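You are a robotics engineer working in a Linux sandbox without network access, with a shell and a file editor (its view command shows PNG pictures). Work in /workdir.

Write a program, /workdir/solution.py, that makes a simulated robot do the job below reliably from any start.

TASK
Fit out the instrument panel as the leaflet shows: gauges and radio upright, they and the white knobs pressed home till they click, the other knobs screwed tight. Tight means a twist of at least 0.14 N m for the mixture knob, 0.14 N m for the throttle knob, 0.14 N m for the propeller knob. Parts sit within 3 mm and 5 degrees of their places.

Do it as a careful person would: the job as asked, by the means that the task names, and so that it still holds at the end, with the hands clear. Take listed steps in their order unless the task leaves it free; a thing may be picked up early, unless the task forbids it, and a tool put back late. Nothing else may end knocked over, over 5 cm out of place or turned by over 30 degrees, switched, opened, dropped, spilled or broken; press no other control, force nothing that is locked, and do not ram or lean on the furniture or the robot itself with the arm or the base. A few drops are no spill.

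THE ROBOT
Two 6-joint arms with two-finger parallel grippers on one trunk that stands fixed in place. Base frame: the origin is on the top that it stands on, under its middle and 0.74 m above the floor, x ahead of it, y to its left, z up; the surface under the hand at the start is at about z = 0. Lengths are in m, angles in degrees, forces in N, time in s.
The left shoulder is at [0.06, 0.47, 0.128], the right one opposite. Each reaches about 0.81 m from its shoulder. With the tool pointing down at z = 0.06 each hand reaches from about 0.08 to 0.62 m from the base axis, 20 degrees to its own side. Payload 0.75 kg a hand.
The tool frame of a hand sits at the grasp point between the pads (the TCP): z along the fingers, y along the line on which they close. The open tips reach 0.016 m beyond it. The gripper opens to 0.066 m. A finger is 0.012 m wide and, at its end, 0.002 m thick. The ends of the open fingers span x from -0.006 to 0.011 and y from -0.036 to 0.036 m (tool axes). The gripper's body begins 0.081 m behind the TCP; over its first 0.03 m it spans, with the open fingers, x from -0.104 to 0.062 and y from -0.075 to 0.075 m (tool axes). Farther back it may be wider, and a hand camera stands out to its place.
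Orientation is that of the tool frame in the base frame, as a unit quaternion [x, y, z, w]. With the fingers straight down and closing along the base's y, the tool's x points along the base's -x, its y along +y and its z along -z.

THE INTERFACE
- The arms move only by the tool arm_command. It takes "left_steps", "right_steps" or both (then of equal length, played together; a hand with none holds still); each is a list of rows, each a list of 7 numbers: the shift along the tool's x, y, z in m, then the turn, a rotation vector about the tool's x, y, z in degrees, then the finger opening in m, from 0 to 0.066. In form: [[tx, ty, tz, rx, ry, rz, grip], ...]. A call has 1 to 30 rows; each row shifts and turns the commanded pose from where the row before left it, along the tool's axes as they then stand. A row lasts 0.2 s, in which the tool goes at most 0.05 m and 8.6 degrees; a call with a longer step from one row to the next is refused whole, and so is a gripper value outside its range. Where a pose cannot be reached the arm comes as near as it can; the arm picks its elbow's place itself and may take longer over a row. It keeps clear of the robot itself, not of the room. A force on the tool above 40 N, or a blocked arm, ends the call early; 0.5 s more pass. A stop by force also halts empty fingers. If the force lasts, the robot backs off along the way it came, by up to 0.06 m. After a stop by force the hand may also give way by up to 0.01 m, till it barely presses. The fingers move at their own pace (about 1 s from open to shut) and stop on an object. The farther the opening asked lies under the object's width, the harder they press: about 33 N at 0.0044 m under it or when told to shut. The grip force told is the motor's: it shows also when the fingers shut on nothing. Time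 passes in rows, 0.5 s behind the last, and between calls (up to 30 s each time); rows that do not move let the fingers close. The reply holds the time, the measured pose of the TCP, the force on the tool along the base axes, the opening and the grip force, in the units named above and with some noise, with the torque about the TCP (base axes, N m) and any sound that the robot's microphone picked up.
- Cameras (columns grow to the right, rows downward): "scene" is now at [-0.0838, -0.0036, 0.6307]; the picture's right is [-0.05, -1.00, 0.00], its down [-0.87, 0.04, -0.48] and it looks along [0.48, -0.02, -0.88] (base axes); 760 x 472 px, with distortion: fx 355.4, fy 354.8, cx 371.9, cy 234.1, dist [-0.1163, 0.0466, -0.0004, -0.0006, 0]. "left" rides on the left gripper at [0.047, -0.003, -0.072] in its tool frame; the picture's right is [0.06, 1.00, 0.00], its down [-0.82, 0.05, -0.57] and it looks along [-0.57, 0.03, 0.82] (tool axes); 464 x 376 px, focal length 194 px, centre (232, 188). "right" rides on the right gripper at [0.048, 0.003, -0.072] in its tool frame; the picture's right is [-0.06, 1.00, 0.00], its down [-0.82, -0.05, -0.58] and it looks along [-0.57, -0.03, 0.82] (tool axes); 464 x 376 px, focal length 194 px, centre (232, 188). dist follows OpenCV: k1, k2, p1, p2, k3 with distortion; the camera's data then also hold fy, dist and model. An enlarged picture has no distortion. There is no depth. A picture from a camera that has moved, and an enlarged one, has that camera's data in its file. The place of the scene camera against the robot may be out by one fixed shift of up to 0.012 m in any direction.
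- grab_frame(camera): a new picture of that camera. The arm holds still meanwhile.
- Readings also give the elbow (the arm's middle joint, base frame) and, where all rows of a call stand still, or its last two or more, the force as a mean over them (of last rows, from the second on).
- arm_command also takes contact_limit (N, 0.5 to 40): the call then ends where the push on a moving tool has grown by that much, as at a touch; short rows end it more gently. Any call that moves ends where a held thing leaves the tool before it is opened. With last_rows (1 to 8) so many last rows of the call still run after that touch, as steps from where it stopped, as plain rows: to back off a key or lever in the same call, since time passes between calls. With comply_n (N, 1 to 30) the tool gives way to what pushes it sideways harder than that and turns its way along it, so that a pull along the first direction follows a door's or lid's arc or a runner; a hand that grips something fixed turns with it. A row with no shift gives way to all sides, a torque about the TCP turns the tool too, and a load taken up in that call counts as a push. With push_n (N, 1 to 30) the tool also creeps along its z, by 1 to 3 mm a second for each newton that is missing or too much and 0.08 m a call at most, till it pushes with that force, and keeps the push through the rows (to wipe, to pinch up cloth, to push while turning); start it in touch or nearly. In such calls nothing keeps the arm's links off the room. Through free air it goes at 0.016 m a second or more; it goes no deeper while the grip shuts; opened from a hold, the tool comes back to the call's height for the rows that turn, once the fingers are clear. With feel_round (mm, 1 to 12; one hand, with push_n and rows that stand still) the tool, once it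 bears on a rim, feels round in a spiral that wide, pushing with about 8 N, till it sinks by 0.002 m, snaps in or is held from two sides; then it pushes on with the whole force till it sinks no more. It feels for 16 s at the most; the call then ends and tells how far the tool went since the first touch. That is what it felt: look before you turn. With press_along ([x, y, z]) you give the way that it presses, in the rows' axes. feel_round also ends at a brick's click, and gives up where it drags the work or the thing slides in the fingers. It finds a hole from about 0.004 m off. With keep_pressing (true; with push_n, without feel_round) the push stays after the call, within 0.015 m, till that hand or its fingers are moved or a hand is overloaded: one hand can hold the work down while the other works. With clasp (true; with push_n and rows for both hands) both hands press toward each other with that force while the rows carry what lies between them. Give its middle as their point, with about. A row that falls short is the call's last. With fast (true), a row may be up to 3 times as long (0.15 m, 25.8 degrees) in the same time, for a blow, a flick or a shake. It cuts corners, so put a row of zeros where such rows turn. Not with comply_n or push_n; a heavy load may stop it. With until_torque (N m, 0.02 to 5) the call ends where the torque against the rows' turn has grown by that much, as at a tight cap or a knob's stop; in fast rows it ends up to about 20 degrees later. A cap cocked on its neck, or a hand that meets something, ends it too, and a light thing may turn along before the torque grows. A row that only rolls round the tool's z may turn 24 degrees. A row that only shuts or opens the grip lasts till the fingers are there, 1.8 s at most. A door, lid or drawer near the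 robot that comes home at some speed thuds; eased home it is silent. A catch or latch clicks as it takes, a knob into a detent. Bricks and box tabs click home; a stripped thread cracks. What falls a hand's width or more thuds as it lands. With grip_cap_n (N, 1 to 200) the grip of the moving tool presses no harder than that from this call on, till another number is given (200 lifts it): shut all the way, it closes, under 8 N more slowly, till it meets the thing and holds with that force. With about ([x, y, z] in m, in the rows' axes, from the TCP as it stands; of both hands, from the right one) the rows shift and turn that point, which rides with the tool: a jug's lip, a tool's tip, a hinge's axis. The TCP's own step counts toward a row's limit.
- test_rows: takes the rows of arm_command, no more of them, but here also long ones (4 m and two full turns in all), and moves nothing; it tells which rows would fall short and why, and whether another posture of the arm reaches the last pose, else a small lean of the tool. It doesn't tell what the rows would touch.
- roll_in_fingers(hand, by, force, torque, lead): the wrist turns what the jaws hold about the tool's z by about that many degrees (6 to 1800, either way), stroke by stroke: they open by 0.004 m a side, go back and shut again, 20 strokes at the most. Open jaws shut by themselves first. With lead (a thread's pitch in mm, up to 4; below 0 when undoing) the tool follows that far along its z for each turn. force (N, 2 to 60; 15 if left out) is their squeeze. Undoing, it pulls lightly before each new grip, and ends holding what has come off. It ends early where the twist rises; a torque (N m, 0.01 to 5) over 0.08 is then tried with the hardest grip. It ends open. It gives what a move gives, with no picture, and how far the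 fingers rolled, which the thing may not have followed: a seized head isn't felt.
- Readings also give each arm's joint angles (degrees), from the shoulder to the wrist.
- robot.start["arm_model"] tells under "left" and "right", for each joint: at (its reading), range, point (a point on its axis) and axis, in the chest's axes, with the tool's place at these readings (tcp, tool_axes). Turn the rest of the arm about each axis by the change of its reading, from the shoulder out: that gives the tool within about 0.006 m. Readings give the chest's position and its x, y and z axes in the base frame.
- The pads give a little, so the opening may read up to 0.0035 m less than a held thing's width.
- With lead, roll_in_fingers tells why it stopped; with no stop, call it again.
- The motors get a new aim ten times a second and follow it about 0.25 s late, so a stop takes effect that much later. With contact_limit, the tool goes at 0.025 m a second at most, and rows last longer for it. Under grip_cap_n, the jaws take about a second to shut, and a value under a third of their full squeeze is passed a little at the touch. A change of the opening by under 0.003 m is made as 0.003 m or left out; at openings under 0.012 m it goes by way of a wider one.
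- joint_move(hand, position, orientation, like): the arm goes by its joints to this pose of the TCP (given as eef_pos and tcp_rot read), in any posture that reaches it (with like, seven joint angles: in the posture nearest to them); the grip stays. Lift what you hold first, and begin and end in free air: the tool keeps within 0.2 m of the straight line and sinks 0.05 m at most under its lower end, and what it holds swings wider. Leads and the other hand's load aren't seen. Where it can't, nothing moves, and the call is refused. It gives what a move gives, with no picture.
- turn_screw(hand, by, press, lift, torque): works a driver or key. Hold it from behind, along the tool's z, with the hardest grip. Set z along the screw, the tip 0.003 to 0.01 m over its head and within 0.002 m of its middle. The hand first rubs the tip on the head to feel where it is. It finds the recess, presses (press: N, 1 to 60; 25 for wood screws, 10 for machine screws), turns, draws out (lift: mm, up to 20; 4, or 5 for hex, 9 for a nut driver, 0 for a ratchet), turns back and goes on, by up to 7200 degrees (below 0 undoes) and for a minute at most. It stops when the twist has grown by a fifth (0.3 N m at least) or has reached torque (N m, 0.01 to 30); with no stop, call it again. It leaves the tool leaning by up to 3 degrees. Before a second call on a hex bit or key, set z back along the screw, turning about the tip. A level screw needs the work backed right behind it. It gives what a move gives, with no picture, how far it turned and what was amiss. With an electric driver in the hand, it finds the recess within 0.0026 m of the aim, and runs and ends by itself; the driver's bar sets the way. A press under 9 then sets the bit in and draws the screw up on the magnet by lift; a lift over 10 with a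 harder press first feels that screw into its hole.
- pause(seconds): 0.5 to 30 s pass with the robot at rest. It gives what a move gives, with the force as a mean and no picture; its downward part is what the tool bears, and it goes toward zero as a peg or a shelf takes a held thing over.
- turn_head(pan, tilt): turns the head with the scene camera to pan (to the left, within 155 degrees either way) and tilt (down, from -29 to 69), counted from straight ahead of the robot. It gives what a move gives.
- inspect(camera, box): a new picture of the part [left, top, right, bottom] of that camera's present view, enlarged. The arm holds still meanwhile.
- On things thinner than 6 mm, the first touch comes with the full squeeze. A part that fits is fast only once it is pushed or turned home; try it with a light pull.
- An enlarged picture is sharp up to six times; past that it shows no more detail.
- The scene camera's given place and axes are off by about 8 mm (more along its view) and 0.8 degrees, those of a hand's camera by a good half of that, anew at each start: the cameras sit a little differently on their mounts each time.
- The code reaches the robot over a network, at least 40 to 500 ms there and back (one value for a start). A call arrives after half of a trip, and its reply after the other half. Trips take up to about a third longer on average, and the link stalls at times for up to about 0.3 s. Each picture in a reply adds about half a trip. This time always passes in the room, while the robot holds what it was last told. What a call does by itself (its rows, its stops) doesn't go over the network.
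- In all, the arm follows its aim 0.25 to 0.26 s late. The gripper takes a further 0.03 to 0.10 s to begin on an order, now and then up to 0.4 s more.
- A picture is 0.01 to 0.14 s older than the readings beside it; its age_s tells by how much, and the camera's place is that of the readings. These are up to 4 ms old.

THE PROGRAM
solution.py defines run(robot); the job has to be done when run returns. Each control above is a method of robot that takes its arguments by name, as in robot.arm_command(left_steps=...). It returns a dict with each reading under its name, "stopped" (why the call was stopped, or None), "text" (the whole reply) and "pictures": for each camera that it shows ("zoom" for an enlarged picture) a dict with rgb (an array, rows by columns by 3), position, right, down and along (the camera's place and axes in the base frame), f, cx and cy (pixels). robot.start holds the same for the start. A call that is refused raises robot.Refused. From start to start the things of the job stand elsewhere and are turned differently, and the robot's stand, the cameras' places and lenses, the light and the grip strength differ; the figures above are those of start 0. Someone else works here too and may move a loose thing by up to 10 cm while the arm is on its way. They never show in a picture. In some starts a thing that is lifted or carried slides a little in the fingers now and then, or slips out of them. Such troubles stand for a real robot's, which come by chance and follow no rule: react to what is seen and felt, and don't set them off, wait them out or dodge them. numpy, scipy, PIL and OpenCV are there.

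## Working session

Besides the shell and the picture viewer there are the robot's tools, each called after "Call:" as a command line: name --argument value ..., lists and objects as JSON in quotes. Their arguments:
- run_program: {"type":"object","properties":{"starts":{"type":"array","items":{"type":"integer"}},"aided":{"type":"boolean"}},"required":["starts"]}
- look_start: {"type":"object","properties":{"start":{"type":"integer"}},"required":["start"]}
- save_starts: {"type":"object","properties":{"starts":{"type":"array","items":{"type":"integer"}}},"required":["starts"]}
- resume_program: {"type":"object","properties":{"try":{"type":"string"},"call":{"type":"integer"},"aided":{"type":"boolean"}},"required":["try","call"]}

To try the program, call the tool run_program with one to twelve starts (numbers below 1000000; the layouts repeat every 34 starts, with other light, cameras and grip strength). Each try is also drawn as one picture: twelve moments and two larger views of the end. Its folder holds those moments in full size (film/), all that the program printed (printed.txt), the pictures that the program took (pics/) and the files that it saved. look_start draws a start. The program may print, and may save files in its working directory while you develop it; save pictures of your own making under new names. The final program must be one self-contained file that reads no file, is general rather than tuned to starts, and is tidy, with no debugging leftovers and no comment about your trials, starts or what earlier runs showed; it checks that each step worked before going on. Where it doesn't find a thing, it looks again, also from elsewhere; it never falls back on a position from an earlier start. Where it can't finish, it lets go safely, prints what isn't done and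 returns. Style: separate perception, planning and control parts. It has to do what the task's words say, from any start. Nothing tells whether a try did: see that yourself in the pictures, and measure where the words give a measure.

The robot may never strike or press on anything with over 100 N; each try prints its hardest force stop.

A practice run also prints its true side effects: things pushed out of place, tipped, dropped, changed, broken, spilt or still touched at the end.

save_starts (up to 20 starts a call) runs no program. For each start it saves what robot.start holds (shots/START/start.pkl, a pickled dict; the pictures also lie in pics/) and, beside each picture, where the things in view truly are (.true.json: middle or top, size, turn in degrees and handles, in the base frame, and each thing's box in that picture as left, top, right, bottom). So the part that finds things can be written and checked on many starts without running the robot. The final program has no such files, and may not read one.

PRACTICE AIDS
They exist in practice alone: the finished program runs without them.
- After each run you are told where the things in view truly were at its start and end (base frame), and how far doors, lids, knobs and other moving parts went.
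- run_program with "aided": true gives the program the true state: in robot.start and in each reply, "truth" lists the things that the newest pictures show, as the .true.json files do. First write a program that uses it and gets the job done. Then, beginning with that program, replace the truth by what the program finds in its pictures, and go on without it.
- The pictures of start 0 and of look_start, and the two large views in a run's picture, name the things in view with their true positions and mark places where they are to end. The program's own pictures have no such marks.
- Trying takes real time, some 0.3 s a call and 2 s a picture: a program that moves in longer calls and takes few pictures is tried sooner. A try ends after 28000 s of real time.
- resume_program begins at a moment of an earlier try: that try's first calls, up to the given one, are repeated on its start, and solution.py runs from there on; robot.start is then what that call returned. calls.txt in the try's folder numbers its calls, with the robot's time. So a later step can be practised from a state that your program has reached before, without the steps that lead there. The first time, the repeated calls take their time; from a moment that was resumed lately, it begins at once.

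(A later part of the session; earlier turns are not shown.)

```bash
cd /workdir; cat src/40_kinematics.py src/45_calibration.py src/50_planning.py
```

```text
# ======================================================================================
# Planning: kinematics, clearance, paths and grasps
# ======================================================================================

class Kinematics:
    """The nominal six-joint arm: joint angles (degrees) to the pose as read, and back."""

    JOINTS = [0, 1, 3, 4, 5, 6]

    def __init__(self, start, hand):
        model = start["arm_model"][hand]
        points = np.array(model["point"])
        upper = points[3] - points[1]
        self.sense = np.sign(model["axis"][0][2])
        self.shoulder = points[1] + start["chest position"]
        self.upper = np.linalg.norm(upper)
        self.fore = np.linalg.norm(points[5] - points[3])
        self.tool = np.linalg.norm(model["tcp"] - points[5])
        forward = np.cross(model["axis"][1], Z)
        self.crank = math.degrees(math.atan2(upper @ forward, upper[2])) - model["at"][1]
        self.limits = np.array(model["range"])[self.JOINTS]

    def chain(self, q):
        """Places of the elbow and the wrist, and the pose of the tool."""
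        waist = turn(Z, self.sense * q[0])
        elbow = self.shoulder + self.upper * (waist @ turn(Y, q[1] + self.crank))[:3, 2]
        forearm = waist @ turn(Y, q[1] + q[2])
        wrist = elbow + self.fore * forearm[:3, 2]
        tool = forearm @ turn(Z, self.sense * q[3]) @ turn(Y, q[4]) @ turn(Z, self.sense * q[5])
        tool[:3, 3] = wrist + self.tool * tool[:3, 2]
        return elbow, wrist, tool

    def forward(self, q):
        return self.chain(q)[2]

    def solve(self, tool):
        """Elbow-up joint angles for a pose; a pose too far away gives the stretched arm."""
        reach = tool[:3, 3] - self.tool * tool[:3, 2] - self.shoulder
        length, a, b = np.linalg.norm(reach), self.upper, self.fore
        waist = math.degrees(math.atan2(reach[1], reach[0]))
        at_shoulder, at_elbow = np.degrees(np.arccos(np.clip(
            [(a * a + length ** 2 - b * b) / (2 * a * length), (a * a + b * b - length ** 2) / (2 * a * b)], -1, 1)))
        shoulder = angle_between(reach, Z) - at_shoulder - self.crank
        elbow = 180 - at_elbow + self.crank
        m = inverse(turn(Z, waist) @ turn(Y, shoulder + elbow)) @ tool
        roll, pitch, twist = np.degrees([math.atan2(m[1, 2], m[0, 2]), math.acos(np.clip(m[2, 2], -1, 1)),
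                                         math.atan2(m[2, 1], -m[2, 0])])
        return np.array([self.sense * waist, shoulder, elbow, self.sense * roll, pitch, self.sense * twist])

    def ease(self, q):
        """Degrees that a posture keeps from the joints' ends and from a stretched elbow or wrist."""
        ends = np.minimum(q - self.limits[:, 0], self.limits[:, 1] - q).min() - 3
        return min(ends, q[2] - self.crank - 13, q[4] - 15, 100 - abs(q[3]), 120 - abs(q[0]))

    def torques(self, q, force):
        """Joint torques (N m) that make the tool exert a force."""
        here = self.forward(q)[:3, 3]
        return np.array([(self.forward(q + 0.01 * axis)[:3, 3] - here) @ force for axis in np.eye(6)]) / math.radians(0.01)
class Calibration:
    """How an arm and its camera truly lie against their readings, learnt from views of the panel and the fingertips.

    The errors are six joint offsets, a shift of the arm's foot and a shift and turn of the camera on its mount.
    """

    MOUNTS = {"left": pose((0.0475, -0.0029, -0.0717), (-0.4903, -0.4609, 1.4595)),
              "right": pose((0.0475, 0.0029, -0.0717), (-0.4691, -0.4980, 1.5745))}
    DOUBT = np.array([2.0] * 6 + [0.012, 0.012, 0.003] + [0.004] * 3 + [0.007] * 3)
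    SCATTER = np.array([0.0003] * 3 + [0.0012] * 3)

    def __init__(self, kinematics, hand):
        self.kinematics, self.mount = kinematics, self.MOUNTS[hand]
        self.errors = np.zeros(15)
        self.panel_views, self.tip_views = [], []

    def tool(self, q, errors=None):
        errors = self.errors if errors is None else errors
        return pose(errors[6:9]) @ self.kinematics.forward(q + errors[:6])

    def camera_on_tool(self, errors=None):
        errors = self.errors if errors is None else errors
        return self.mount @ pose(errors[9:12], errors[12:])

    def joints(self, tool):
        return self.kinematics.solve(pose(-self.errors[6:9]) @ tool) - self.errors[:6]

    def weighed(self, sight, fit):
        """A fitted pose in the camera's frame, and the weight that its miss deserves."""
        doubt = np.linalg.inv(fit.information + np.eye(6)) + np.diag(self.SCATTER ** 2)
        return inverse(sight.frame) @ fit.frame, np.linalg.cholesky(np.linalg.inv(doubt)).T

    def learn(self, panel_frame):
        def misses(errors):
            camera = self.camera_on_tool(errors)
            panel = [weight @ six(inverse(self.tool(q, errors) @ camera @ seen) @ panel_frame)
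                     for q, seen, weight in self.panel_views]
            tips = [weight @ six(inverse(camera @ seen)) for seen, weight in self.tip_views]
            return np.concatenate(panel + tips + [errors / self.DOUBT])

        self.errors = least_squares(misses, self.errors, x_scale=self.DOUBT, loss="soft_l1", f_scale=3).x
class Bench:
    """What stands on the table, as far as it is known."""

    # The far strip of the table with the other things on it, and the wall behind it.
    OUT_OF_BOUNDS = [box(0.2, 2, 0, 0.1, x=0.755), box(0.2, 2, 0, 1, x=0.86)]
    # Any loose thing may have been moved, so the hand crosses the table above all of them.
    CLUTTER = box(2, 2, 0, 0.035)

    def __init__(self, shoulders):
        self.panel = Panel()
        self.leaflet = []
        self.parts = kit()
        mast = Solid(turn(Y, -11) @ shift(z=0.3), (0.034, 0.034, 0.3), True)
        self.robot = [post(0.052, 0, 0.075), mast]
        for x, y, _ in shoulders:
            self.robot += [post(0.11, 0, 0.012, x, y), post(0.075, 0, 0.16, x, y), box(0.14, 0.1, 0, 0.08, x - 0.13, y)]

    def set_leaflet(self, foot):
        self.leaflet = [Solid(foot @ turn(Y, 29) @ shift(0.01, 0, 0.155), (0.012, 0.216, 0.158)),
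                        box(0.19, 0.43, 0, 0.03, x=0.11).at(foot)]

    def solids(self, without=None):
        loose = [solid for part in self.parts if part.frame is not None and part is not without
                 for solid in part.solids()]
        return self.robot + self.panel.solids() + self.leaflet + loose

    def obstacles(self, without=None):
        return self.solids(without) + self.OUT_OF_BOUNDS


def clearance(arm, postures, opening, solids, load=np.zeros((0, 3))):
    """The least room that the gripper, its load and the forearm keep from the solids; fingertips need less."""
    skin = Hand.skin(opening)
    bulk = np.r_[np.minimum(-0.15 * skin[:, 2] - 0.004, 0.008), np.zeros(len(load)), [0.045] * 3, [0.035] * 3]
    clouds = []
    for q in postures:
        tool, (elbow, wrist, _) = arm.calibration.tool(q), arm.kinematics.chain(q)
        clouds.append(np.r_[placed(tool, np.r_[skin, load, [(0, 0, -0.15), (0, 0, -0.2)]]),
                            [wrist + (elbow - wrist) * t for t in (0.2, 0.4, 0.6, 0.8)]])
    clouds = np.array(clouds)
    low, high = clouds.min((0, 1)) - 0.08, clouds.max((0, 1)) + 0.08
    room = min(0.03, (clouds[..., 2] - bulk)[:, bulk > 0].min())
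    for solid in solids:
        if solid.distance(np.clip(solid.frame[:3, 3], low, high)) < max(solid.half):
            room = min(room, (solid.distance(clouds) - bulk).min())
    return room


def raised(arm, q, height):
    """The posture with the tool lifted to at least that height, drawn in as far as the reach demands."""
    tool = arm.kinematics.forward(q)
    if tool[2, 3] >= height:
        return q
    tool[2, 3] = height
    reach = tool[:3, 3] - arm.kinematics.tool * tool[:3, 2] - arm.kinematics.shoulder
    room = math.sqrt(max((0.985 * (arm.kinematics.upper + arm.kinematics.fore)) ** 2 - reach[2] ** 2, 0.01))
    tool[:2, 3] -= reach[:2] * max(0.0, 1 - room / np.linalg.norm(reach[:2]))
    lifted = arm.kinematics.solve(tool)
    lifted[5] = q[5] + wrapped(lifted[5] - q[5])
    return np.clip(lifted, *(arm.kinematics.limits + (5, -5)).T)


def joint_line(arm, start, end):
    """Postures from start to end, a row apart."""
    knots = [arm.kinematics.forward(q) for q in np.linspace(start, end, 5)]
    distance, angle = np.sum([gap(a, b) for a, b in zip(knots, knots[1:])], 0)
    return list(np.linspace(start, end, 2 + int(max(distance / 0.036, angle / 7.4)))[1:])


def route(arm, goal, opening, solids, load):
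    """Postures that lead to the goal: straight if that is free, else over the top. Also gives their clearance."""
    at_ends = clearance(arm, [arm.q, goal], opening, solids, load)
    best = (-1.0, None)
    for height in (0.0, 0.13, 0.17, 0.22, 0.3):
        stops = [arm.q, raised(arm, arm.q, height), raised(arm, goal, height), goal]
        path = [q for a, b in zip(stops, stops[1:]) if np.abs(a - b).max() > 1e-6 for q in joint_line(arm, a, b)]
        path = path or [goal]
        dense = [q for a, b in zip([arm.q, *path], path) for q in ((a + b) / 2, b)]
        room = clearance(arm, dense, opening, solids, load)
        if room > best[0]:
            best = (room, path)
        if room >= min(0.02, at_ends - 0.001):
            break
    return best


def view_pose(arm, target, distance, yaw, tilt):
    """The tool's pose at which its camera has the target in clear view beyond the fingers."""
    tool = turn(Z, yaw) @ FINGERS_DOWN @ turn(Y, tilt)
    camera = tool @ arm.calibration.mount
    tool[:3, 3] = target - distance * unit(camera[:3, 2] - 0.3 * camera[:3, 1]) - camera[:3, 3]
    return tool


def good_view(arms, target, solids):
    """An arm and a tool pose for a steep, open view of a point, or None."""
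    views = []
    for arm, yaw, tilt in itertools.product(arms, range(0, 360, 45), (-20, 0, 20, 35)):
        tool = view_pose(arm, target, 0.22, yaw, tilt)
        q, eye = arm.calibration.joints(tool), placed(tool, arm.calibration.mount[:3, 3])
        if arm.kinematics.ease(q) > 3 and clearance(arm, [q], Hand.OPEN, solids) > 0.02:
            views.append((unit(eye - target)[2], arm, tool))
    return max(views, key=lambda view: view[0])[1:] if views else None


@dataclass
class Leg:
    """One carry: an arm takes the part where it starts and lets go of it at the end, on the table or at home."""
    arm: "Arm"
    grasp: Grasp
    start: np.ndarray
    end: np.ndarray
    ends_home: bool
    merit: float


class Planner:
    """Chooses arm and grasp, and a place to set a part down where no single grasp serves."""

    LIFT = 0.06
    LEAST_ROOM = 0.008
    GOOD = 20

    def __init__(self, bench, arms):
        self.bench, self.arms = bench, arms

    def rate(self, arm, grasp, part, frame, solids):
        """How well an arm can hold a part at a pose (0: not at all), and the best of the poses that look like it."""
        options = []
        if np.linalg.norm(frame[:3, 3] - arm.kinematics.shoulder) < 0.76:
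            for spin in part.SPINS:
                spun = frame @ turn(Z, spin)
                postures = [arm.calibration.joints(shift(z=lift) @ spun @ grasp.frame) for lift in (0, self.LIFT)]
                ease = min(arm.kinematics.ease(q) for q in postures)
                if ease > 1:
                    options.append((min(ease, 15) - 0.005 * abs(postures[0][5]), postures, spun))
        best = (0.0, frame)
        for ease, postures, spun in sorted(options, key=lambda option: -option[0]):
            if ease + 16 <= best[0]:
                break
            room = clearance(arm, postures, grasp.opening, solids)
            if room > self.LEAST_ROOM:
                best = max(best, (ease + 1000 * min(room, 0.016), spun), key=lambda option: option[0])
        return best

    def holds(self, part, frame, grasps, solids):
        """The arms and grasps that can hold the part at a pose, each with its merit and the pose as held."""
        rated = [(arm, grasp, *self.rate(arm, grasp, part, frame, solids)) for arm in self.arms for grasp in grasps]
        return [hold for hold in rated if hold[2] > 0]

    def best_leg(self, part, holds, end, solids, ends_home=False):
        legs = []
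        for arm, grasp, merit, start in holds:
            end_merit, spun = self.rate(arm, grasp, part, end, solids)
            if end_merit > 0:
                merit = 0.7 * min(merit, end_merit) + 0.3 * max(merit, end_merit) - 0.1 * abs(grasp.tilt)
                legs.append(Leg(arm, grasp, start, spun, ends_home, merit))
        return max(legs, key=lambda leg: leg.merit, default=None)

    def free_places(self, part, rest, solids):
        """Poses on the table with room round the part, the nearest first."""
        here, home = part.frame[:3, 3] * (1, 1, 0), (self.bench.panel.frame @ part.home)[:3, 3]
        spots = np.r_[[here], lattice(13, 25, 0.04).reshape(-1, 3) + (0.28, 0, 0)]
        outline = part.corners(rest) * (1, 1, 0) + 0.012 * Z
        outline = np.r_[outline, (outline + outline.mean(0)) / 2, [outline.mean(0)]]
        for spot in sorted(spots, key=lambda p: np.linalg.norm(p - here) + 0.7 * np.linalg.norm(p - home)):
            for yaw in range(0, 360 // len(part.SPINS), 30):
                points = placed(upright(spot, yaw), outline)
                if all(solid.distance(points).min() > 0.022 for solid in solids):
                    yield upright(spot, yaw) @ rest

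    def by_way_of_table(self, part, holds, rest, onward, solids):
        """The best leg to a place on the table from which one of the onward holds can take the part."""
        best = (0.0, None)
        for count, place in enumerate(self.free_places(part, rest, solids) if holds and onward else ()):
            leg = self.best_leg(part, holds, place, solids)
            if leg and leg.merit > best[0]:
                after = self.best_leg(part, onward, place, solids)
                if after and min(leg.merit, after.merit) > best[0]:
                    best = (min(leg.merit, after.merit), leg)
            if best[0] > self.GOOD - count / 40:
                break
        return best[1]

    def place_for(self, part, arm, grasp):
        """The nearest place at which an arm can set down the part that it holds, or None."""
        solids = self.bench.obstacles(part)
        for place in self.free_places(part, part.standing if lean_of(part.frame) < 45 else part.lying, solids):
            merit, spun = self.rate(arm, grasp, part, place, solids)
            if merit > 12:
                return spun
        return None

    def next_leg(self, part):
        solids = self.bench.obstacles(part)
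        home = self.bench.panel.frame @ part.home
        fitting = [grasp for grasp in part.grasps(home) if grasp.tilt == 0 or not isinstance(part, ScrewKnob)]
        at_home = self.holds(part, home, fitting, solids)
        if lean_of(part.frame) < 45:
            direct = self.best_leg(part, self.holds(part, part.frame, fitting, solids), home, solids, True)
            if direct:
                return direct
        holds = self.holds(part, part.frame, part.grasps(part.frame), solids)
        if lean_of(part.frame) < 45:
            return self.by_way_of_table(part, holds, part.standing, at_home, solids)
        righting = [hold for hold in holds if hold[1].rights]
        leg = self.by_way_of_table(part, righting, part.standing, at_home, solids)
        if leg is None:
            onward = [(arm, grasp, 100, None) for arm in self.arms for grasp in part.grasps(part.frame) if grasp.rights]
            leg = self.by_way_of_table(part, [hold for hold in holds if not hold[1].rights], part.lying, onward, solids)
        return leg
```

```bash
cd /workdir; cat src/60_arm.py src/65_head.py src/70_scout.py
```

```text
# ======================================================================================
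# Control: one soft arm
# ======================================================================================

class Trouble(Exception):
    """A step did not go as planned."""


class Arm:
    """Moves one arm in world poses. Friction makes each joint trail its aim, so the aim leads by as much."""

    STIFFNESS = np.radians([43, 265, 227, 10.4, 37, 10.4])

    def __init__(self, robot, hand):
        self.robot, self.hand = robot, hand
        self.kinematics = Kinematics(robot.start, hand)
        self.calibration = Calibration(self.kinematics, hand)
        self.heard = []
        self.note(robot.start)
        mounted = self.kinematics.forward(self.q) @ self.calibration.mount
        self.picture_shift = pose(mounted[:3, 3] - robot.start["pictures"][hand]["position"])
        self.aim = None
        self.grip = Hand.OPEN
        self.way = np.ones(6)
        self.learnt_lead = np.zeros((2, 6))

    def note(self, reply):
        read = pose(reply[self.hand + "_eef_pos"], Rotation.from_quat(reply[self.hand + "_tcp_rot"]).as_rotvec())
        self.q = self.kinematics.solve(read)
        self.opening = reply[self.hand + "_grip_width"]
        self.stopped = reply.get("stopped")
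        self.heard += [str(reply["heard"])] if "heard" in reply else []

    @property
    def tool(self):
        return self.calibration.tool(self.q)

    def solids(self):
        elbow, wrist, tool = self.kinematics.chain(self.q)
        return [rod(0.065, self.kinematics.shoulder, elbow), rod(0.05, elbow, wrist), rod(0.1, wrist, tool[:3, 3])]

    def look(self, at=None, past_fingers=True):
        """A picture from the hand's camera; with points to look at, enlarged to them."""
        if at is None:
            picture = self.robot.grab_frame(camera=self.hand)["pictures"][self.hand]
        else:
            whole = Sight(self.robot.start["pictures"][self.hand], self.tool @ self.calibration.camera_on_tool())
            picture = enlarged(self.robot, self.hand, whole, at)
        self.q = self.kinematics.solve(self.picture_shift @ camera_pose(picture) @ inverse(self.calibration.mount))
        tool = self.tool
        fingers = [placed(tool, piece) for piece in Hand.fingers(self.opening) if past_fingers]
        return Sight(picture, tool @ self.calibration.camera_on_tool(), fingers)

    def lead(self, q, way):
        """Degrees by which the aim must lead each joint while it moves the given way."""
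        reach = np.linalg.norm((self.kinematics.chain(q)[1] - self.kinematics.shoulder)[:2])
        rising = np.array([0.2, 0.85 - 2.2 * reach, 0.2, 0.15, 0.3, 0.2]) + self.learnt_lead[0]
        falling = np.array([-0.2, 0.15 - 5.6 * reach, -0.7, -0.15, -0.4, -0.25]) + self.learnt_lead[1]
        return np.where(way > 0, rising, falling)

    def reset_aim(self):
        """Make the robot's aim known again, in free air."""
        self.aim = self.q + (self.lead(self.q, np.ones(6)) + self.lead(self.q, -np.ones(6))) / 2
        aim = self.kinematics.forward(self.aim)
        self.note(self.robot.joint_move(hand=self.hand, position=aim[:3, 3].tolist(),
                                        orientation=Rotation.from_matrix(aim[:3, :3]).as_quat().tolist()))

    def send(self, aims, **options):
        """Run through joint aims, a row each. False if the robot stopped early."""
        rows, before = [], self.kinematics.forward(self.aim)
        for start, end in zip([self.aim, *aims], aims):
            distance, angle = gap(self.kinematics.forward(start), self.kinematics.forward(end))
            for q in np.linspace(start, end, 2 + int(max(distance / 0.046, angle / 8.2)))[1:]:
                after = self.kinematics.forward(q)
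                step = six(inverse(before) @ after)
                rows.append([*step[:3].tolist(), *np.degrees(step[3:]).tolist(), self.grip])
                before = after
        self.aim = aims[-1]
        for first in range(0, len(rows), 30):
            self.note(self.robot.arm_command(**{self.hand + "_steps": rows[first:first + 30]}, **options))
            if self.stopped:
                self.aim = self.q.copy()
                return False
        return True

    def follow(self, path, **options):
        """Move through joint postures, a row each."""
        aims = []
        for before, q in zip([self.q, *path], path):
            self.way = np.where(np.abs(q - before) > 0.05, np.sign(q - before), self.way)
            aims.append(np.clip(q + self.lead(q, self.way), *(self.kinematics.limits + (2, -2)).T))
        moved = self.way * (path[-1] - self.q) > 1.0
        if not self.send(aims, **options):
            return False
        surprise = np.clip(self.aim - self.q - self.lead(self.q, self.way), -0.5, 0.5) * moved
        self.learnt_lead[(self.way < 0).astype(int), np.arange(6)] += 0.3 * surprise
        return True

    def glide(self, goal, step=0.02, **options):
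        """Move the tool along a straight line."""
        return self.follow([self.calibration.joints(frame) for frame in between(self.tool, goal, step)], **options)

    def nudge(self, goal):
        """Correct the joints that are off by a little."""
        miss = self.calibration.joints(goal) - self.q
        off = np.abs(miss) > (0.05, 0.05, 0.06, 0.12, 0.1, 0.2)
        way = np.where(off, np.sign(miss), self.way)
        lead, wanted = self.aim - self.q, self.lead(self.q, way)
        lead = np.where(way * (wanted - lead) > 0, wanted, lead)
        self.way = way
        return self.send([np.where(off, self.q + miss + lead, self.aim)])

    def settle(self, goal, tolerance=0.001, tries=5):
        for _ in range(tries):
            distance, angle = gap(self.tool, goal)
            if distance < tolerance and angle < 500 * tolerance:
                break
            self.nudge(goal)
        return gap(self.tool, goal)[0]

    def set_grip(self, opening, **options):
        self.grip = float(opening)
        self.note(self.robot.arm_command(**{self.hand + "_steps": [[0.0] * 6 + [self.grip]] * 2}, **options))

    def travel(self, goal, solids, load=np.zeros((0, 3))):
        """Move through free air to a pose; load is the corners of what is held, in the tool's frame."""
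        room, path = route(self, self.calibration.joints(goal), max(self.opening, self.grip), solids, load)
        if room < 0.002:
            raise Trouble(f"the {self.hand} arm has no free way")
        if not self.follow(path):
            raise Trouble(f"the {self.hand} arm was stopped: {self.stopped}")
        if gap(self.tool, goal)[0] > 0.012:
            self.reset_aim()
            self.glide(goal)

    def rise(self, height):
        return self.glide(shift(z=height) @ self.tool)

    def press(self, q, force):
        """Press straight down from a posture with so many newtons."""
        return self.send([q + self.lead(q, self.way) + self.kinematics.torques(q, -force * Z) / self.STIFFNESS])

    def relax(self):
        """Stop pushing against what the tool touches."""
        self.send([self.q + self.lead(self.q, self.way) / 2])

    def twist(self, angle, step=23.0, **options):
        """Roll the tool about its z until its last joint stands at that angle. False if it stopped early."""
        by = angle - self.kinematics.sense * self.aim[5]
        count = math.ceil(abs(by) / step) or 1
        rows = [[0.0] * 5 + [by / count, self.grip]] * count
        self.note(self.robot.arm_command(**{self.hand + "_steps": rows}, **options))
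        self.aim = self.q.copy() if self.stopped else np.r_[self.aim[:5], self.kinematics.sense * angle]
        return not self.stopped

    @property
    def twist_angle(self):
        return self.kinematics.sense * self.q[5]
class Head:
    """The scene camera, whose pose is put right by the panel's known height and size."""

    def __init__(self, robot):
        self.robot = robot
        self.error = np.eye(4)
        self.whole = None

    def sight(self, picture):
        return Sight(picture, camera_pose(picture) @ self.error)

    def face(self, pan, tilt=58):
        self.robot.turn_head(pan=pan, tilt=tilt)
        self.whole = self.sight(self.robot.grab_frame(camera="scene")["pictures"]["scene"])
        return self.whole

    def look(self, at):
        return self.sight(enlarged(self.robot, "scene", self.whole, at))

    def level_by(self, panel_frame):
        """Correct the camera so that the panel, as it was seen, lies level at its height; gives that pose."""
        camera = self.whole.frame
        seen = inverse(camera) @ panel_frame
        true_panel = swung(panel_frame, Z)
        true_camera = true_panel @ inverse(seen)
        true_panel[:2, 3] += camera[:2, 3] - true_camera[:2, 3]
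        true_panel[2, 3] = Panel.HEIGHT
        self.whole.frame = true_panel @ inverse(seen)
        self.error = self.error @ inverse(camera) @ self.whole.frame
        return true_panel
# ======================================================================================
# Control: looking round, handling the parts, and the job as a whole
# ======================================================================================

class Scout:
    """Takes the cameras where they can see, and keeps the bench's knowledge fresh."""

    PATCHES = [(np.array([x, y, 0.0]), (0.36, 0.5)) for x in (0.12, 0.47) for y in (-0.44, 0, 0.44)]

    def __init__(self, robot, arms, bench):
        self.head, self.arms, self.bench = Head(robot), arms, bench
        bench.panel.frame = find_panel(self.head.sight(robot.start["pictures"]["scene"]))

    def park(self, but=None):
        for arm in self.arms:
            aside = shift(0.27, math.copysign(0.5, arm.kinematics.shoulder[1]), 0.3) @ FINGERS_DOWN
            if arm is not but and gap(arm.tool, aside)[0] > 0.05:
                arm.travel(aside, self.bench.obstacles() + [Bench.CLUTTER])

    def bring(self, arm, goal):
        """Take an empty hand to a pose, with the other arm out of the way."""
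        self.park(but=arm)
        arm.travel(goal, self.bench.obstacles() + [Bench.CLUTTER])

    def find_fixtures(self):
        self.park()
        panel, spread = self.bench.panel, (0.01, 0.01, 0.015, 1, 1, 3)
        for pan in (0, 15, -15):
            whole = self.head.face(pan)
            panel.frame = find_panel(whole)
            fit = panel.measure([self.head.look(panel.solids()[0].corners(0.02))], panel.frame, 0.015, spread)
            if fit.agreeing >= 15:
                panel.frame = self.head.level_by(fit.frame)
                score, foot = find_leaflet(whole)
                if score > 0.3:
                    self.bench.set_leaflet(foot)
                    return
        raise Trouble("the panel and the leaflet were not both found")

    def calibrate(self, arm):
        """Learn the arm's errors from views of the panel with the wrist in different postures."""
        panel, calibration, shoulder = self.bench.panel, arm.calibration, arm.kinematics.shoulder
        for twist, tilt in ((0, 0), (90, -20), (90, 20), (-90, 20), (-90, -20), (45, 10), (-45, 10), (0, 20)):
            for aside in np.arange(0, 0.2, 0.02):
                target = panel.frame[:3, 3] + math.copysign(aside, shoulder[1]) * Y
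                bearing = math.degrees(math.atan2(*(target - shoulder)[1::-1]))
                tool = view_pose(arm, target, 0.19, bearing + twist, tilt)
                q = calibration.joints(tool)
                if arm.kinematics.ease(q) > 3 and clearance(arm, [q], Hand.OPEN, self.bench.obstacles()) > 0.02:
                    self.bring(arm, tool)
                    self.learn_from_view(arm)
                    break
            if len(calibration.panel_views) == 5:
                return
        raise Trouble(f"the {arm.hand} hand's camera does not see the panel")

    def learn_from_view(self, arm):
        panel, calibration, sight = self.bench.panel, arm.calibration, arm.look()
        fit = panel.measure([sight], panel.frame, 0.015 if calibration.panel_views else 0.03,
                            (0.012, 0.012, 0.008, 2, 2, 2))
        if fit.agreeing >= 8 and fit.share > 0.7:
            sight.clear[:] = 1
            tips = fit_pose([sight], arm.tool, [Hand.tips(arm.opening)], (0.008, 0.003, 0.001), (0.005,) * 3 + (1,) * 3)
            calibration.panel_views.append((arm.q, *calibration.weighed(sight, fit)))
            calibration.tip_views.append(calibration.weighed(sight, tips))
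            calibration.learn(panel.frame)

    def survey(self):
        """Find the loose parts anew with the scene camera."""
        self.park()
        self.head.face(0)
        views = [(self.head.look(box(*extent, 0, 0.05).at(pose(centre)).corners()), centre, extent)
                 for centre, extent in self.PATCHES]
        loose = [part for part in self.bench.parts if not part.fitted]
        for part in loose:
            part.frame = None
        arms = [solid for arm in self.arms for solid in arm.solids()]
        for part in loose:
            part.frame = find_part(part, views, self.bench.solids() + arms)

    def sweep(self, part):
        """Look for a part with the hands' cameras, first where the panel hides the table from the head."""
        panel = self.bench.panel.frame
        behind = [placed(panel, (x, Panel.DEPTH / 2 + 0.03, -Panel.HEIGHT)) for x in (0.11, 0, -0.11)]
        elsewhere = [np.array([x, y, 0]) for y in (-0.56, -0.34, -0.12, 0.12, 0.34, 0.56) for x in (0.1, 0.3, 0.5)]
        for target in behind + elsewhere:
            view = good_view(self.arms, target, self.bench.obstacles())
            if view:
                self.bring(*view)
                sight = view[0].look()
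                for missing in self.bench.parts:
                    if missing.frame is None:
                        missing.frame = find_part(missing, [(sight, target, (0.28, 0.28))], self.bench.solids())
                if part.frame is not None:
                    return
        raise Trouble(f"the {part.name} is nowhere to be seen")

    def locate(self, part):
        if part.frame is None:
            self.survey()
        if part.frame is None:
            self.sweep(part)

    def panel_seen_by(self, arm, load=()):
        """The panel's pose as this hand's camera has it from here, which cancels the arm's own error."""
        sight, panel = arm.look(), self.bench.panel
        sight.hide([solid for part in self.bench.parts if part.fitted for solid in part.solids()] + list(load))
        return panel.measure([sight], panel.frame, 0.002, (0.001,) * 3 + (0.15,) * 3).frame
```

```bash
cd /workdir; cat src/75_carry.py src/80_job.py; cat dev/t_plan.py dev/rl.py
```

```text
class Carry:
    """One leg with one part, from picking it up to letting go of it."""

    # Sideways offsets at which a part is offered again when it does not go in.
    TRIALS = [(0, 0), (0, 0), (0.001, 0), (-0.001, 0), (0, 0.001), (0, -0.001)]

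    def __init__(self, part, leg, scout):
        self.part, self.leg, self.scout = part, leg, scout
        self.arm, self.grasp, self.bench = leg.arm, leg.grasp, scout.bench
        self.held = None  # The part's pose in the tool's frame.

    def run(self):
        if self.approach():
            self.pick_up()
            if not self.leg.ends_home:
                self.put_down(self.leg.end)
            elif isinstance(self.part, ScrewKnob):
                self.screw_on()
            else:
                self.snap_in()

    def approach(self):
        """Bring the hand over the part. False if the part has moved so far that the plan is void."""
        arm, part, start = self.arm, self.part, self.leg.start
        arm.grip = self.grasp.opening
        self.scout.bring(arm, shift(z=Planner.LIFT) @ start @ self.grasp.frame)
        under = np.r_[start[:2, 3], part.corners(start)[:, 2].min()]
        part.frame = find_part(part, [(arm.look(), under, (0.26, 0.26))], self.bench.solids(part))
        if part.frame is None:
            raise Trouble(f"the {part.name} is no longer where it was seen")
        part.frame = part.spun_like(part.frame, start)
        distance, angle = gap(part.frame, start)
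        return distance < 0.015 and angle < 12

    def measure(self, frame, reach, spread):
        """The part's pose near a frame, from an enlarged picture."""
        fit = self.part.measure([self.arm.look(self.part.corners(frame, 0.004 + reach))], frame, reach, spread)
        if fit.agreeing < 4 or fit.share < 0.4:
            raise Trouble(f"the {self.part.name} is not where the hand expects it")
        return fit.frame

    def pick_up(self):
        arm, part, grasp = self.arm, self.part, self.grasp
        arm.glide(part.frame @ grasp.frame @ shift(z=-0.022))
        frame, part.frame = part.frame, None
        part.frame = self.measure(frame, 0.004, part.loose_doubt)
        arm.glide(part.frame @ grasp.frame, 0.01)
        if arm.settle(part.frame @ grasp.frame, 0.001, 3) > 0.004:
            raise Trouble(f"the fingers do not get round the {part.name}")
        arm.set_grip(0)
        self.held = inverse(arm.tool) @ part.frame
        self.check_grip()
        self.regauge()
        arm.rise(Planner.LIFT)
        self.check_grip()

    def check_grip(self):
        if not -0.0052 < self.arm.opening - self.grasp.width < 0.004:
            self.held, self.part.frame = None, None
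            raise Trouble(f"the fingers do not hold the {self.part.name}")

    def regauge(self):
        """Measure how the part sits in the fingers now."""
        self.check_grip()
        frame = self.measure(self.arm.tool @ self.held, 0.005, self.part.loose_doubt)
        self.held = inverse(self.arm.tool) @ frame

    def tool_for(self, frame, above=0.0):
        """The tool's pose that has the held part at that height over a frame."""
        goal = shift(z=above) @ frame @ inverse(self.held)
        if self.arm.kinematics.ease(self.arm.calibration.joints(goal)) < -4:
            raise Trouble(f"the {self.part.name} has turned too far in the fingers")
        return goal

    def carry_over(self, frame, above):
        solids = self.bench.obstacles(self.part) + [Bench.CLUTTER]
        self.arm.travel(self.tool_for(frame, above), solids, self.part.corners(self.held))
        self.regauge()

    def let_go(self):
        arm = self.arm
        self.part.frame, self.held = arm.tool @ self.held, None
        arm.relax()
        arm.set_grip(self.grasp.opening, grip_cap_n=200)
        arm.rise(Planner.LIFT)
        arm.reset_aim()

    def put_down(self, place):
        self.carry_over(place, 0.05)
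        self.arm.glide(self.tool_for(place, 0.008))
        self.regauge()
        self.arm.glide(self.tool_for(place, -0.002), 0.004)
        self.let_go()
        self.part.frame = place

    def line_up(self, offset):
        """Hold the part just over its hole or shaft; gives its home as seen from here."""
        arm, part = self.arm, self.part
        on_panel = inverse(self.bench.panel.frame) @ self.leg.end
        for _ in range(3):
            home = self.scout.panel_seen_by(arm, part.solids(arm.tool @ self.held)) @ shift(*offset) @ on_panel
            goal = self.tool_for(home, part.entry + 0.004)
            if gap(arm.tool, goal)[0] > 0.004:
                arm.glide(goal, 0.008)
            arm.settle(goal, 0.0006)
            self.regauge()
            if np.linalg.norm((arm.tool @ self.held - home)[:2, 3]) < 0.0007:
                break
        return home

    def height_over(self, home):
        return (self.arm.tool @ self.held - home)[2, 3]

    def snap_in(self):
        arm, part = self.arm, self.part
        self.carry_over(self.leg.end, part.entry + 0.02)
        arm.heard.clear()
        for offset in self.TRIALS:
            home = self.line_up(offset)
            arm.glide(self.tool_for(home, part.entry - 0.008), 0.004)
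            self.regauge()
            if self.height_over(home) < part.entry - 0.003:
                break
            arm.glide(self.tool_for(home, part.entry + 0.008), 0.008)
            self.regauge()
        else:
            raise Trouble(f"the {part.name} does not go in")
        arm.glide(self.tool_for(home), 0.006)
        self.press_till_click()
        self.let_go()
        part.fitted = True
        for _ in range(2):
            if self.sits_home():
                return
            self.press_on_face()
        if not self.sits_home():
            raise Trouble(f"the {part.name} does not click home")

    def clicked(self):
        return any("snap" in sound or "click" in sound for sound in self.arm.heard)

    def press_till_click(self):
        here = self.arm.q.copy()
        for force in (8, 15, 22, 29, 36):
            if self.clicked() or not self.arm.press(here, force):
                break

    def sits_home(self):
        """Whether the part has clicked and is seen at its place."""
        home = self.scout.panel_seen_by(self.arm) @ inverse(self.bench.panel.frame) @ self.leg.end
        self.part.frame = self.measure(home, 0.005, self.part.loose_doubt)
        distance, angle = gap(self.part.frame, home)
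        return self.clicked() and distance < 0.003 and angle < 4

    def press_on_face(self):
        """Press the part with the shut fingertips."""
        arm, touch = self.arm, self.part.frame @ self.grasp.frame
        touch[:3, 3] += self.part.frame[:3, 3] + 0.002 * Z - placed(touch, (0.003, 0, Hand.TIP))
        arm.set_grip(0)
        arm.glide(shift(z=0.008) @ touch)
        arm.glide(shift(z=-0.003) @ touch, 0.004)
        self.press_till_click()
        arm.relax()
        arm.rise(0.05)
        arm.set_grip(self.grasp.opening)
        arm.reset_aim()

    def screw_on(self):
        arm, part = self.arm, self.part
        self.carry_over(self.leg.end, part.entry + 0.02)
        for offset in self.TRIALS:
            home = self.line_up(offset)
            if self.thread_catches(home):
                break
            arm.glide(self.tool_for(home, part.entry + 0.008), 0.008)
            self.regauge()
        else:
            raise Trouble(f"the {part.name} does not catch its thread")
        part.fitted = True
        tight = self.run_down(home)
        self.let_go()
        if not tight:
            raise Trouble(f"the {part.name} does not get tight")

    def thread_catches(self, home):
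        """Press the knob on, turn it and try it with a light pull."""
        arm = self.arm
        arm.glide(self.tool_for(home, -0.005), 0.003)
        arm.twist(160, until_torque=0.15)
        self.check_grip()
        pressed = arm.tool
        arm.glide(shift(z=0.009) @ pressed, 0.003)
        self.regauge()
        return self.height_over(home) < 0.004

    def run_down(self, home):
        """Turn the knob stroke by stroke with a light grip, then firmly against its stop. True once it is tight."""
        arm, sunk = self.arm, 0.0
        arm.relax()
        for _ in range(16):
            self.regrip(home, sunk, -160, 15)
            start = arm.twist_angle
            at_stop = not arm.twist(160, until_torque=0.12)
            sunk += ScrewKnob.PITCH * (arm.twist_angle - start) / 360
            if at_stop:
                self.regrip(home, sunk, min(arm.twist_angle, 120), 200)
                if not arm.twist(arm.twist_angle + 14, 0.5, until_torque=0.3) and "torque" in arm.stopped:
                    return True
        return False

    def regrip(self, home, sunk, angle, squeeze):
        """Open the fingers, roll them to an angle, centre them on the knob and shut them again."""
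        arm = self.arm
        arm.set_grip(self.grasp.width + 0.011)
        arm.twist(angle)
        goal = swung(arm.tool, -Z)
        goal[:3, 3] = placed(home, self.grasp.frame[:3, 3]) - sunk * Z
        arm.settle(goal, 0.0015, 2)
        arm.set_grip(0, grip_cap_n=squeeze)
        self.held = inverse(arm.tool) @ home @ shift(z=-sunk)
        self.check_grip()

    def give_up(self, planner):
        """After trouble: stand what is held on the table, and take the hand clear."""
        arm, part = self.arm, self.part
        arm.relax()
        if self.held is not None and arm.opening > self.grasp.width - 0.0052 and not part.fitted:
            arm.rise(max(0.0, 0.1 - part.corners(arm.tool @ self.held)[:, 2].min()))
            arm.reset_aim()
            part.frame = arm.tool @ self.held
            place = planner.place_for(part, arm, replace(self.grasp, frame=inverse(self.held)))
            if place is not None:
                arm.travel(self.tool_for(place, 0.05), self.bench.obstacles(part), part.corners(self.held))
                arm.glide(self.tool_for(place, -0.002), 0.008)
            self.let_go()
        else:
            arm.set_grip(self.grasp.opening, grip_cap_n=200)
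            arm.rise(max(0.0, 0.12 - arm.tool[2, 3]))
            arm.reset_aim()
        if not part.fitted:
            part.frame = None
class Job:
    TRIES = 10

    def __init__(self, robot):
        self.robot = robot
        self.arms = [Arm(robot, hand) for hand in ("left", "right")]
        self.bench = Bench([arm.kinematics.shoulder for arm in self.arms])
        self.scout = Scout(robot, self.arms, self.bench)
        self.planner = Planner(self.bench, self.arms)

    def prepare(self):
        for arm in self.arms:
            arm.reset_aim()
        self.scout.find_fixtures()
        self.scout.survey()
        for arm in self.arms:
            self.scout.calibrate(arm)

    def fit(self, part):
        """Carry a part leg by leg until it is home. Gives what is amiss, or None."""
        amiss = "it keeps moving"
        for _ in range(self.TRIES):
            carry = None
            try:
                self.scout.locate(part)
                leg = self.planner.next_leg(part)
                if leg is None:
                    part.frame = None
                    raise Trouble(f"no hand can take the {part.name}")
                carry = Carry(part, leg, self.scout)
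                carry.run()
                amiss = None if part.fitted else amiss
            except Trouble as trouble:
                amiss = str(trouble)
                print("Trouble:", amiss)
                if carry:
                    carry.give_up(self.planner)
            if part.fitted:
                break
        return amiss

    def work(self):
        self.prepare()
        for part in self.bench.parts:
            amiss = self.fit(part)
            print(f"Not done: the {part.name}: {amiss}" if amiss else f"Fitted the {part.name}")
        self.scout.park()


def run(robot):
    Job(robot).work()
from rl import *
import time,json
PAN=pickle.load(open('panels.pkl','rb'))
class Rb: pass
def world(s):
    st=pickle.load(open(f'/workdir/shots/{s}/start.pkl','rb')); r=Rb(); r.start=st
    arms=[Arm(r,h) for h in('left','right')]; B=Bench([a.kinematics.shoulder for a in arms]); T={}
    for f in glob.glob(f'/workdir/shots/{s}/pics/*.true.json'):
        j=json.load(open(f)); j=j if isinstance(j,list) else j['things']
        for t in j: T[(t['name'],tuple(t['centre']))]=t
    T=list(T.values()); h=Head(None); h.whole=h.sight(st['pictures']['scene']); B.panel.frame=swung(find_panel(h.whole),Z)
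    lf=[t for t in T if t['name']=='leaflet'][0]; B.set_leaflet(upright((*lf['centre'][:2],0),lf['yaw']+90)@shift(-0.095))
    W=[t for t in T if t['name']=='radio knob']
    for p in B.parts:
        t=W.pop() if isinstance(p,PushKnob) and W else ([t for t in T if t['name'].startswith(p.name) and 'radio knob'!=t['name']]+[None])[0]
        if t: p.frame=upright((*t['centre'][:2],0),t['yaw'] if len(p.SPINS)==1 else 0)@(shift(0,-0.012)@p.lying if p.name=='radio' else p.standing)
    return arms,B
if __name__=='__main__':
  for s in map(int,sys.argv[1:]):
    arms,B=world(s); pl=Planner(B,arms); out=[]; t0=time.time()
    for p in B.parts:
        o=p.name[:4]+':'
        for k in range(4):
            if p.frame is None: o+='?'; break
            leg=pl.next_leg(p)
            if leg is None: o+='NONE'; break
            o+='%s%d(%d)'%(leg.arm.hand[0],leg.grasp.tilt,leg.merit); p.frame=leg.end
            if leg.ends_home: break
        p.frame=B.panel.frame@p.home; p.fitted=True; out.append(o)
    print(s,' '.join(out),round(time.time()-t0),flush=True)
# run loader: R=Run('010_start0'); R.pic(call) -> picture dict ; R.sight(call)
from common import load,mont,pickle,glob,os,sys
from lib import *
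np.set_printoptions(precision=4,suppress=True,linewidth=180)
def mm(T): v=six(T); return np.r_[v[:3]*1000,np.degrees(v[3:])].round(2)
def ex(text): return [l for l in text.split('\n') if not l.startswith(('left_','right_','chest','head pan','left joints','right joints'))]
class Run:
    def __init__(s,name):
        s.dir=glob.glob(f'/workdir/runs/{name}*')[0]; s.L=pickle.load(open(s.dir+'/log.pkl','rb'))
        fs=[f[:-4] for f in sorted(glob.glob(s.dir+'/pics/*.png'),key=lambda f:int(os.path.basename(f).split('_')[0]))]
        calls=[i for i,(n,k,d) in enumerate(s.L) if i and d['pictures']]; fs=fs[len(fs)-len(calls):]
        s.files=dict(zip(calls,fs)); s.S={d['call']:d for d in pickle.load(open(s.dir+'/sights.pkl','rb'))}
    def pic(s,c): return load(s.files[c])
    def img(s,c): return cv2.imread(s.files[c]+'.png')
    def sight(s,c,mask=True):
        d=s.S[c]; return Sight(s.pic(c),d['frame'],[placed(d['tool'],p) for p in Hand.fingers(d['opening'])] if mask and 'tool' in d else None)
    def show(s,calls,cols=4,scale=1,path='/workdir/tmp/m.png'):
        ims=[]
        for c in calls:
            c=min(s.files,key=lambda k:abs(k-c)); i=s.img(c)
            if i.shape[1]>500: i=cv2.resize(i,(604,376),interpolation=cv2.INTER_AREA)[:,70:534].copy()
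            cv2.putText(i,str(c),(4,18),0,0.6,(255,0,255),2); ims.append(i)
        mont(ims,cols,path,scale)
def draw(sight,solids,crop=None,size=300,col=(0,255,0),img=None):
    im=np.ascontiguousarray(sight.rgb[...,::-1].astype(np.uint8)) if img is None else img
    im=(im*(0.7+0.3*sight.clear[...,None])).astype(np.uint8)
    px=sight.project(np.concatenate([s.corners() for s in solids]) if crop is None else crop); c=(px.min(0)+px.max(0))/2; r=(px.max(0)-px.min(0)).max()*0.7; k=size/2/r
    M=np.array([[k,0,size/2-k*c[0]],[0,k,size/2-k*c[1]]]); im=cv2.warpAffine(im,M,(size,size),flags=cv2.INTER_CUBIC)
    for s in solids:
        p=sight.project(s.corners())@M[:,:2].T+M[:,2]; cv2.polylines(im,[cv2.convexHull((p*16).astype(np.int32))],True,col,1,cv2.LINE_AA,4)
    return im
if __name__=='__main__':
    R=Run(sys.argv[1]); a=sys.argv[2:]
    if len(a)==1 and '-' in a[0]: lo,hi=map(int,a[0].split('-')); calls=[c for c in R.files if lo<=c<=hi]
    else: calls=list(map(int,a))
    n=len(calls); R.show(calls,min(n,4 if n<=12 else 6),0.85 if n<=8 else 0.7 if n<=12 else 0.55)
```

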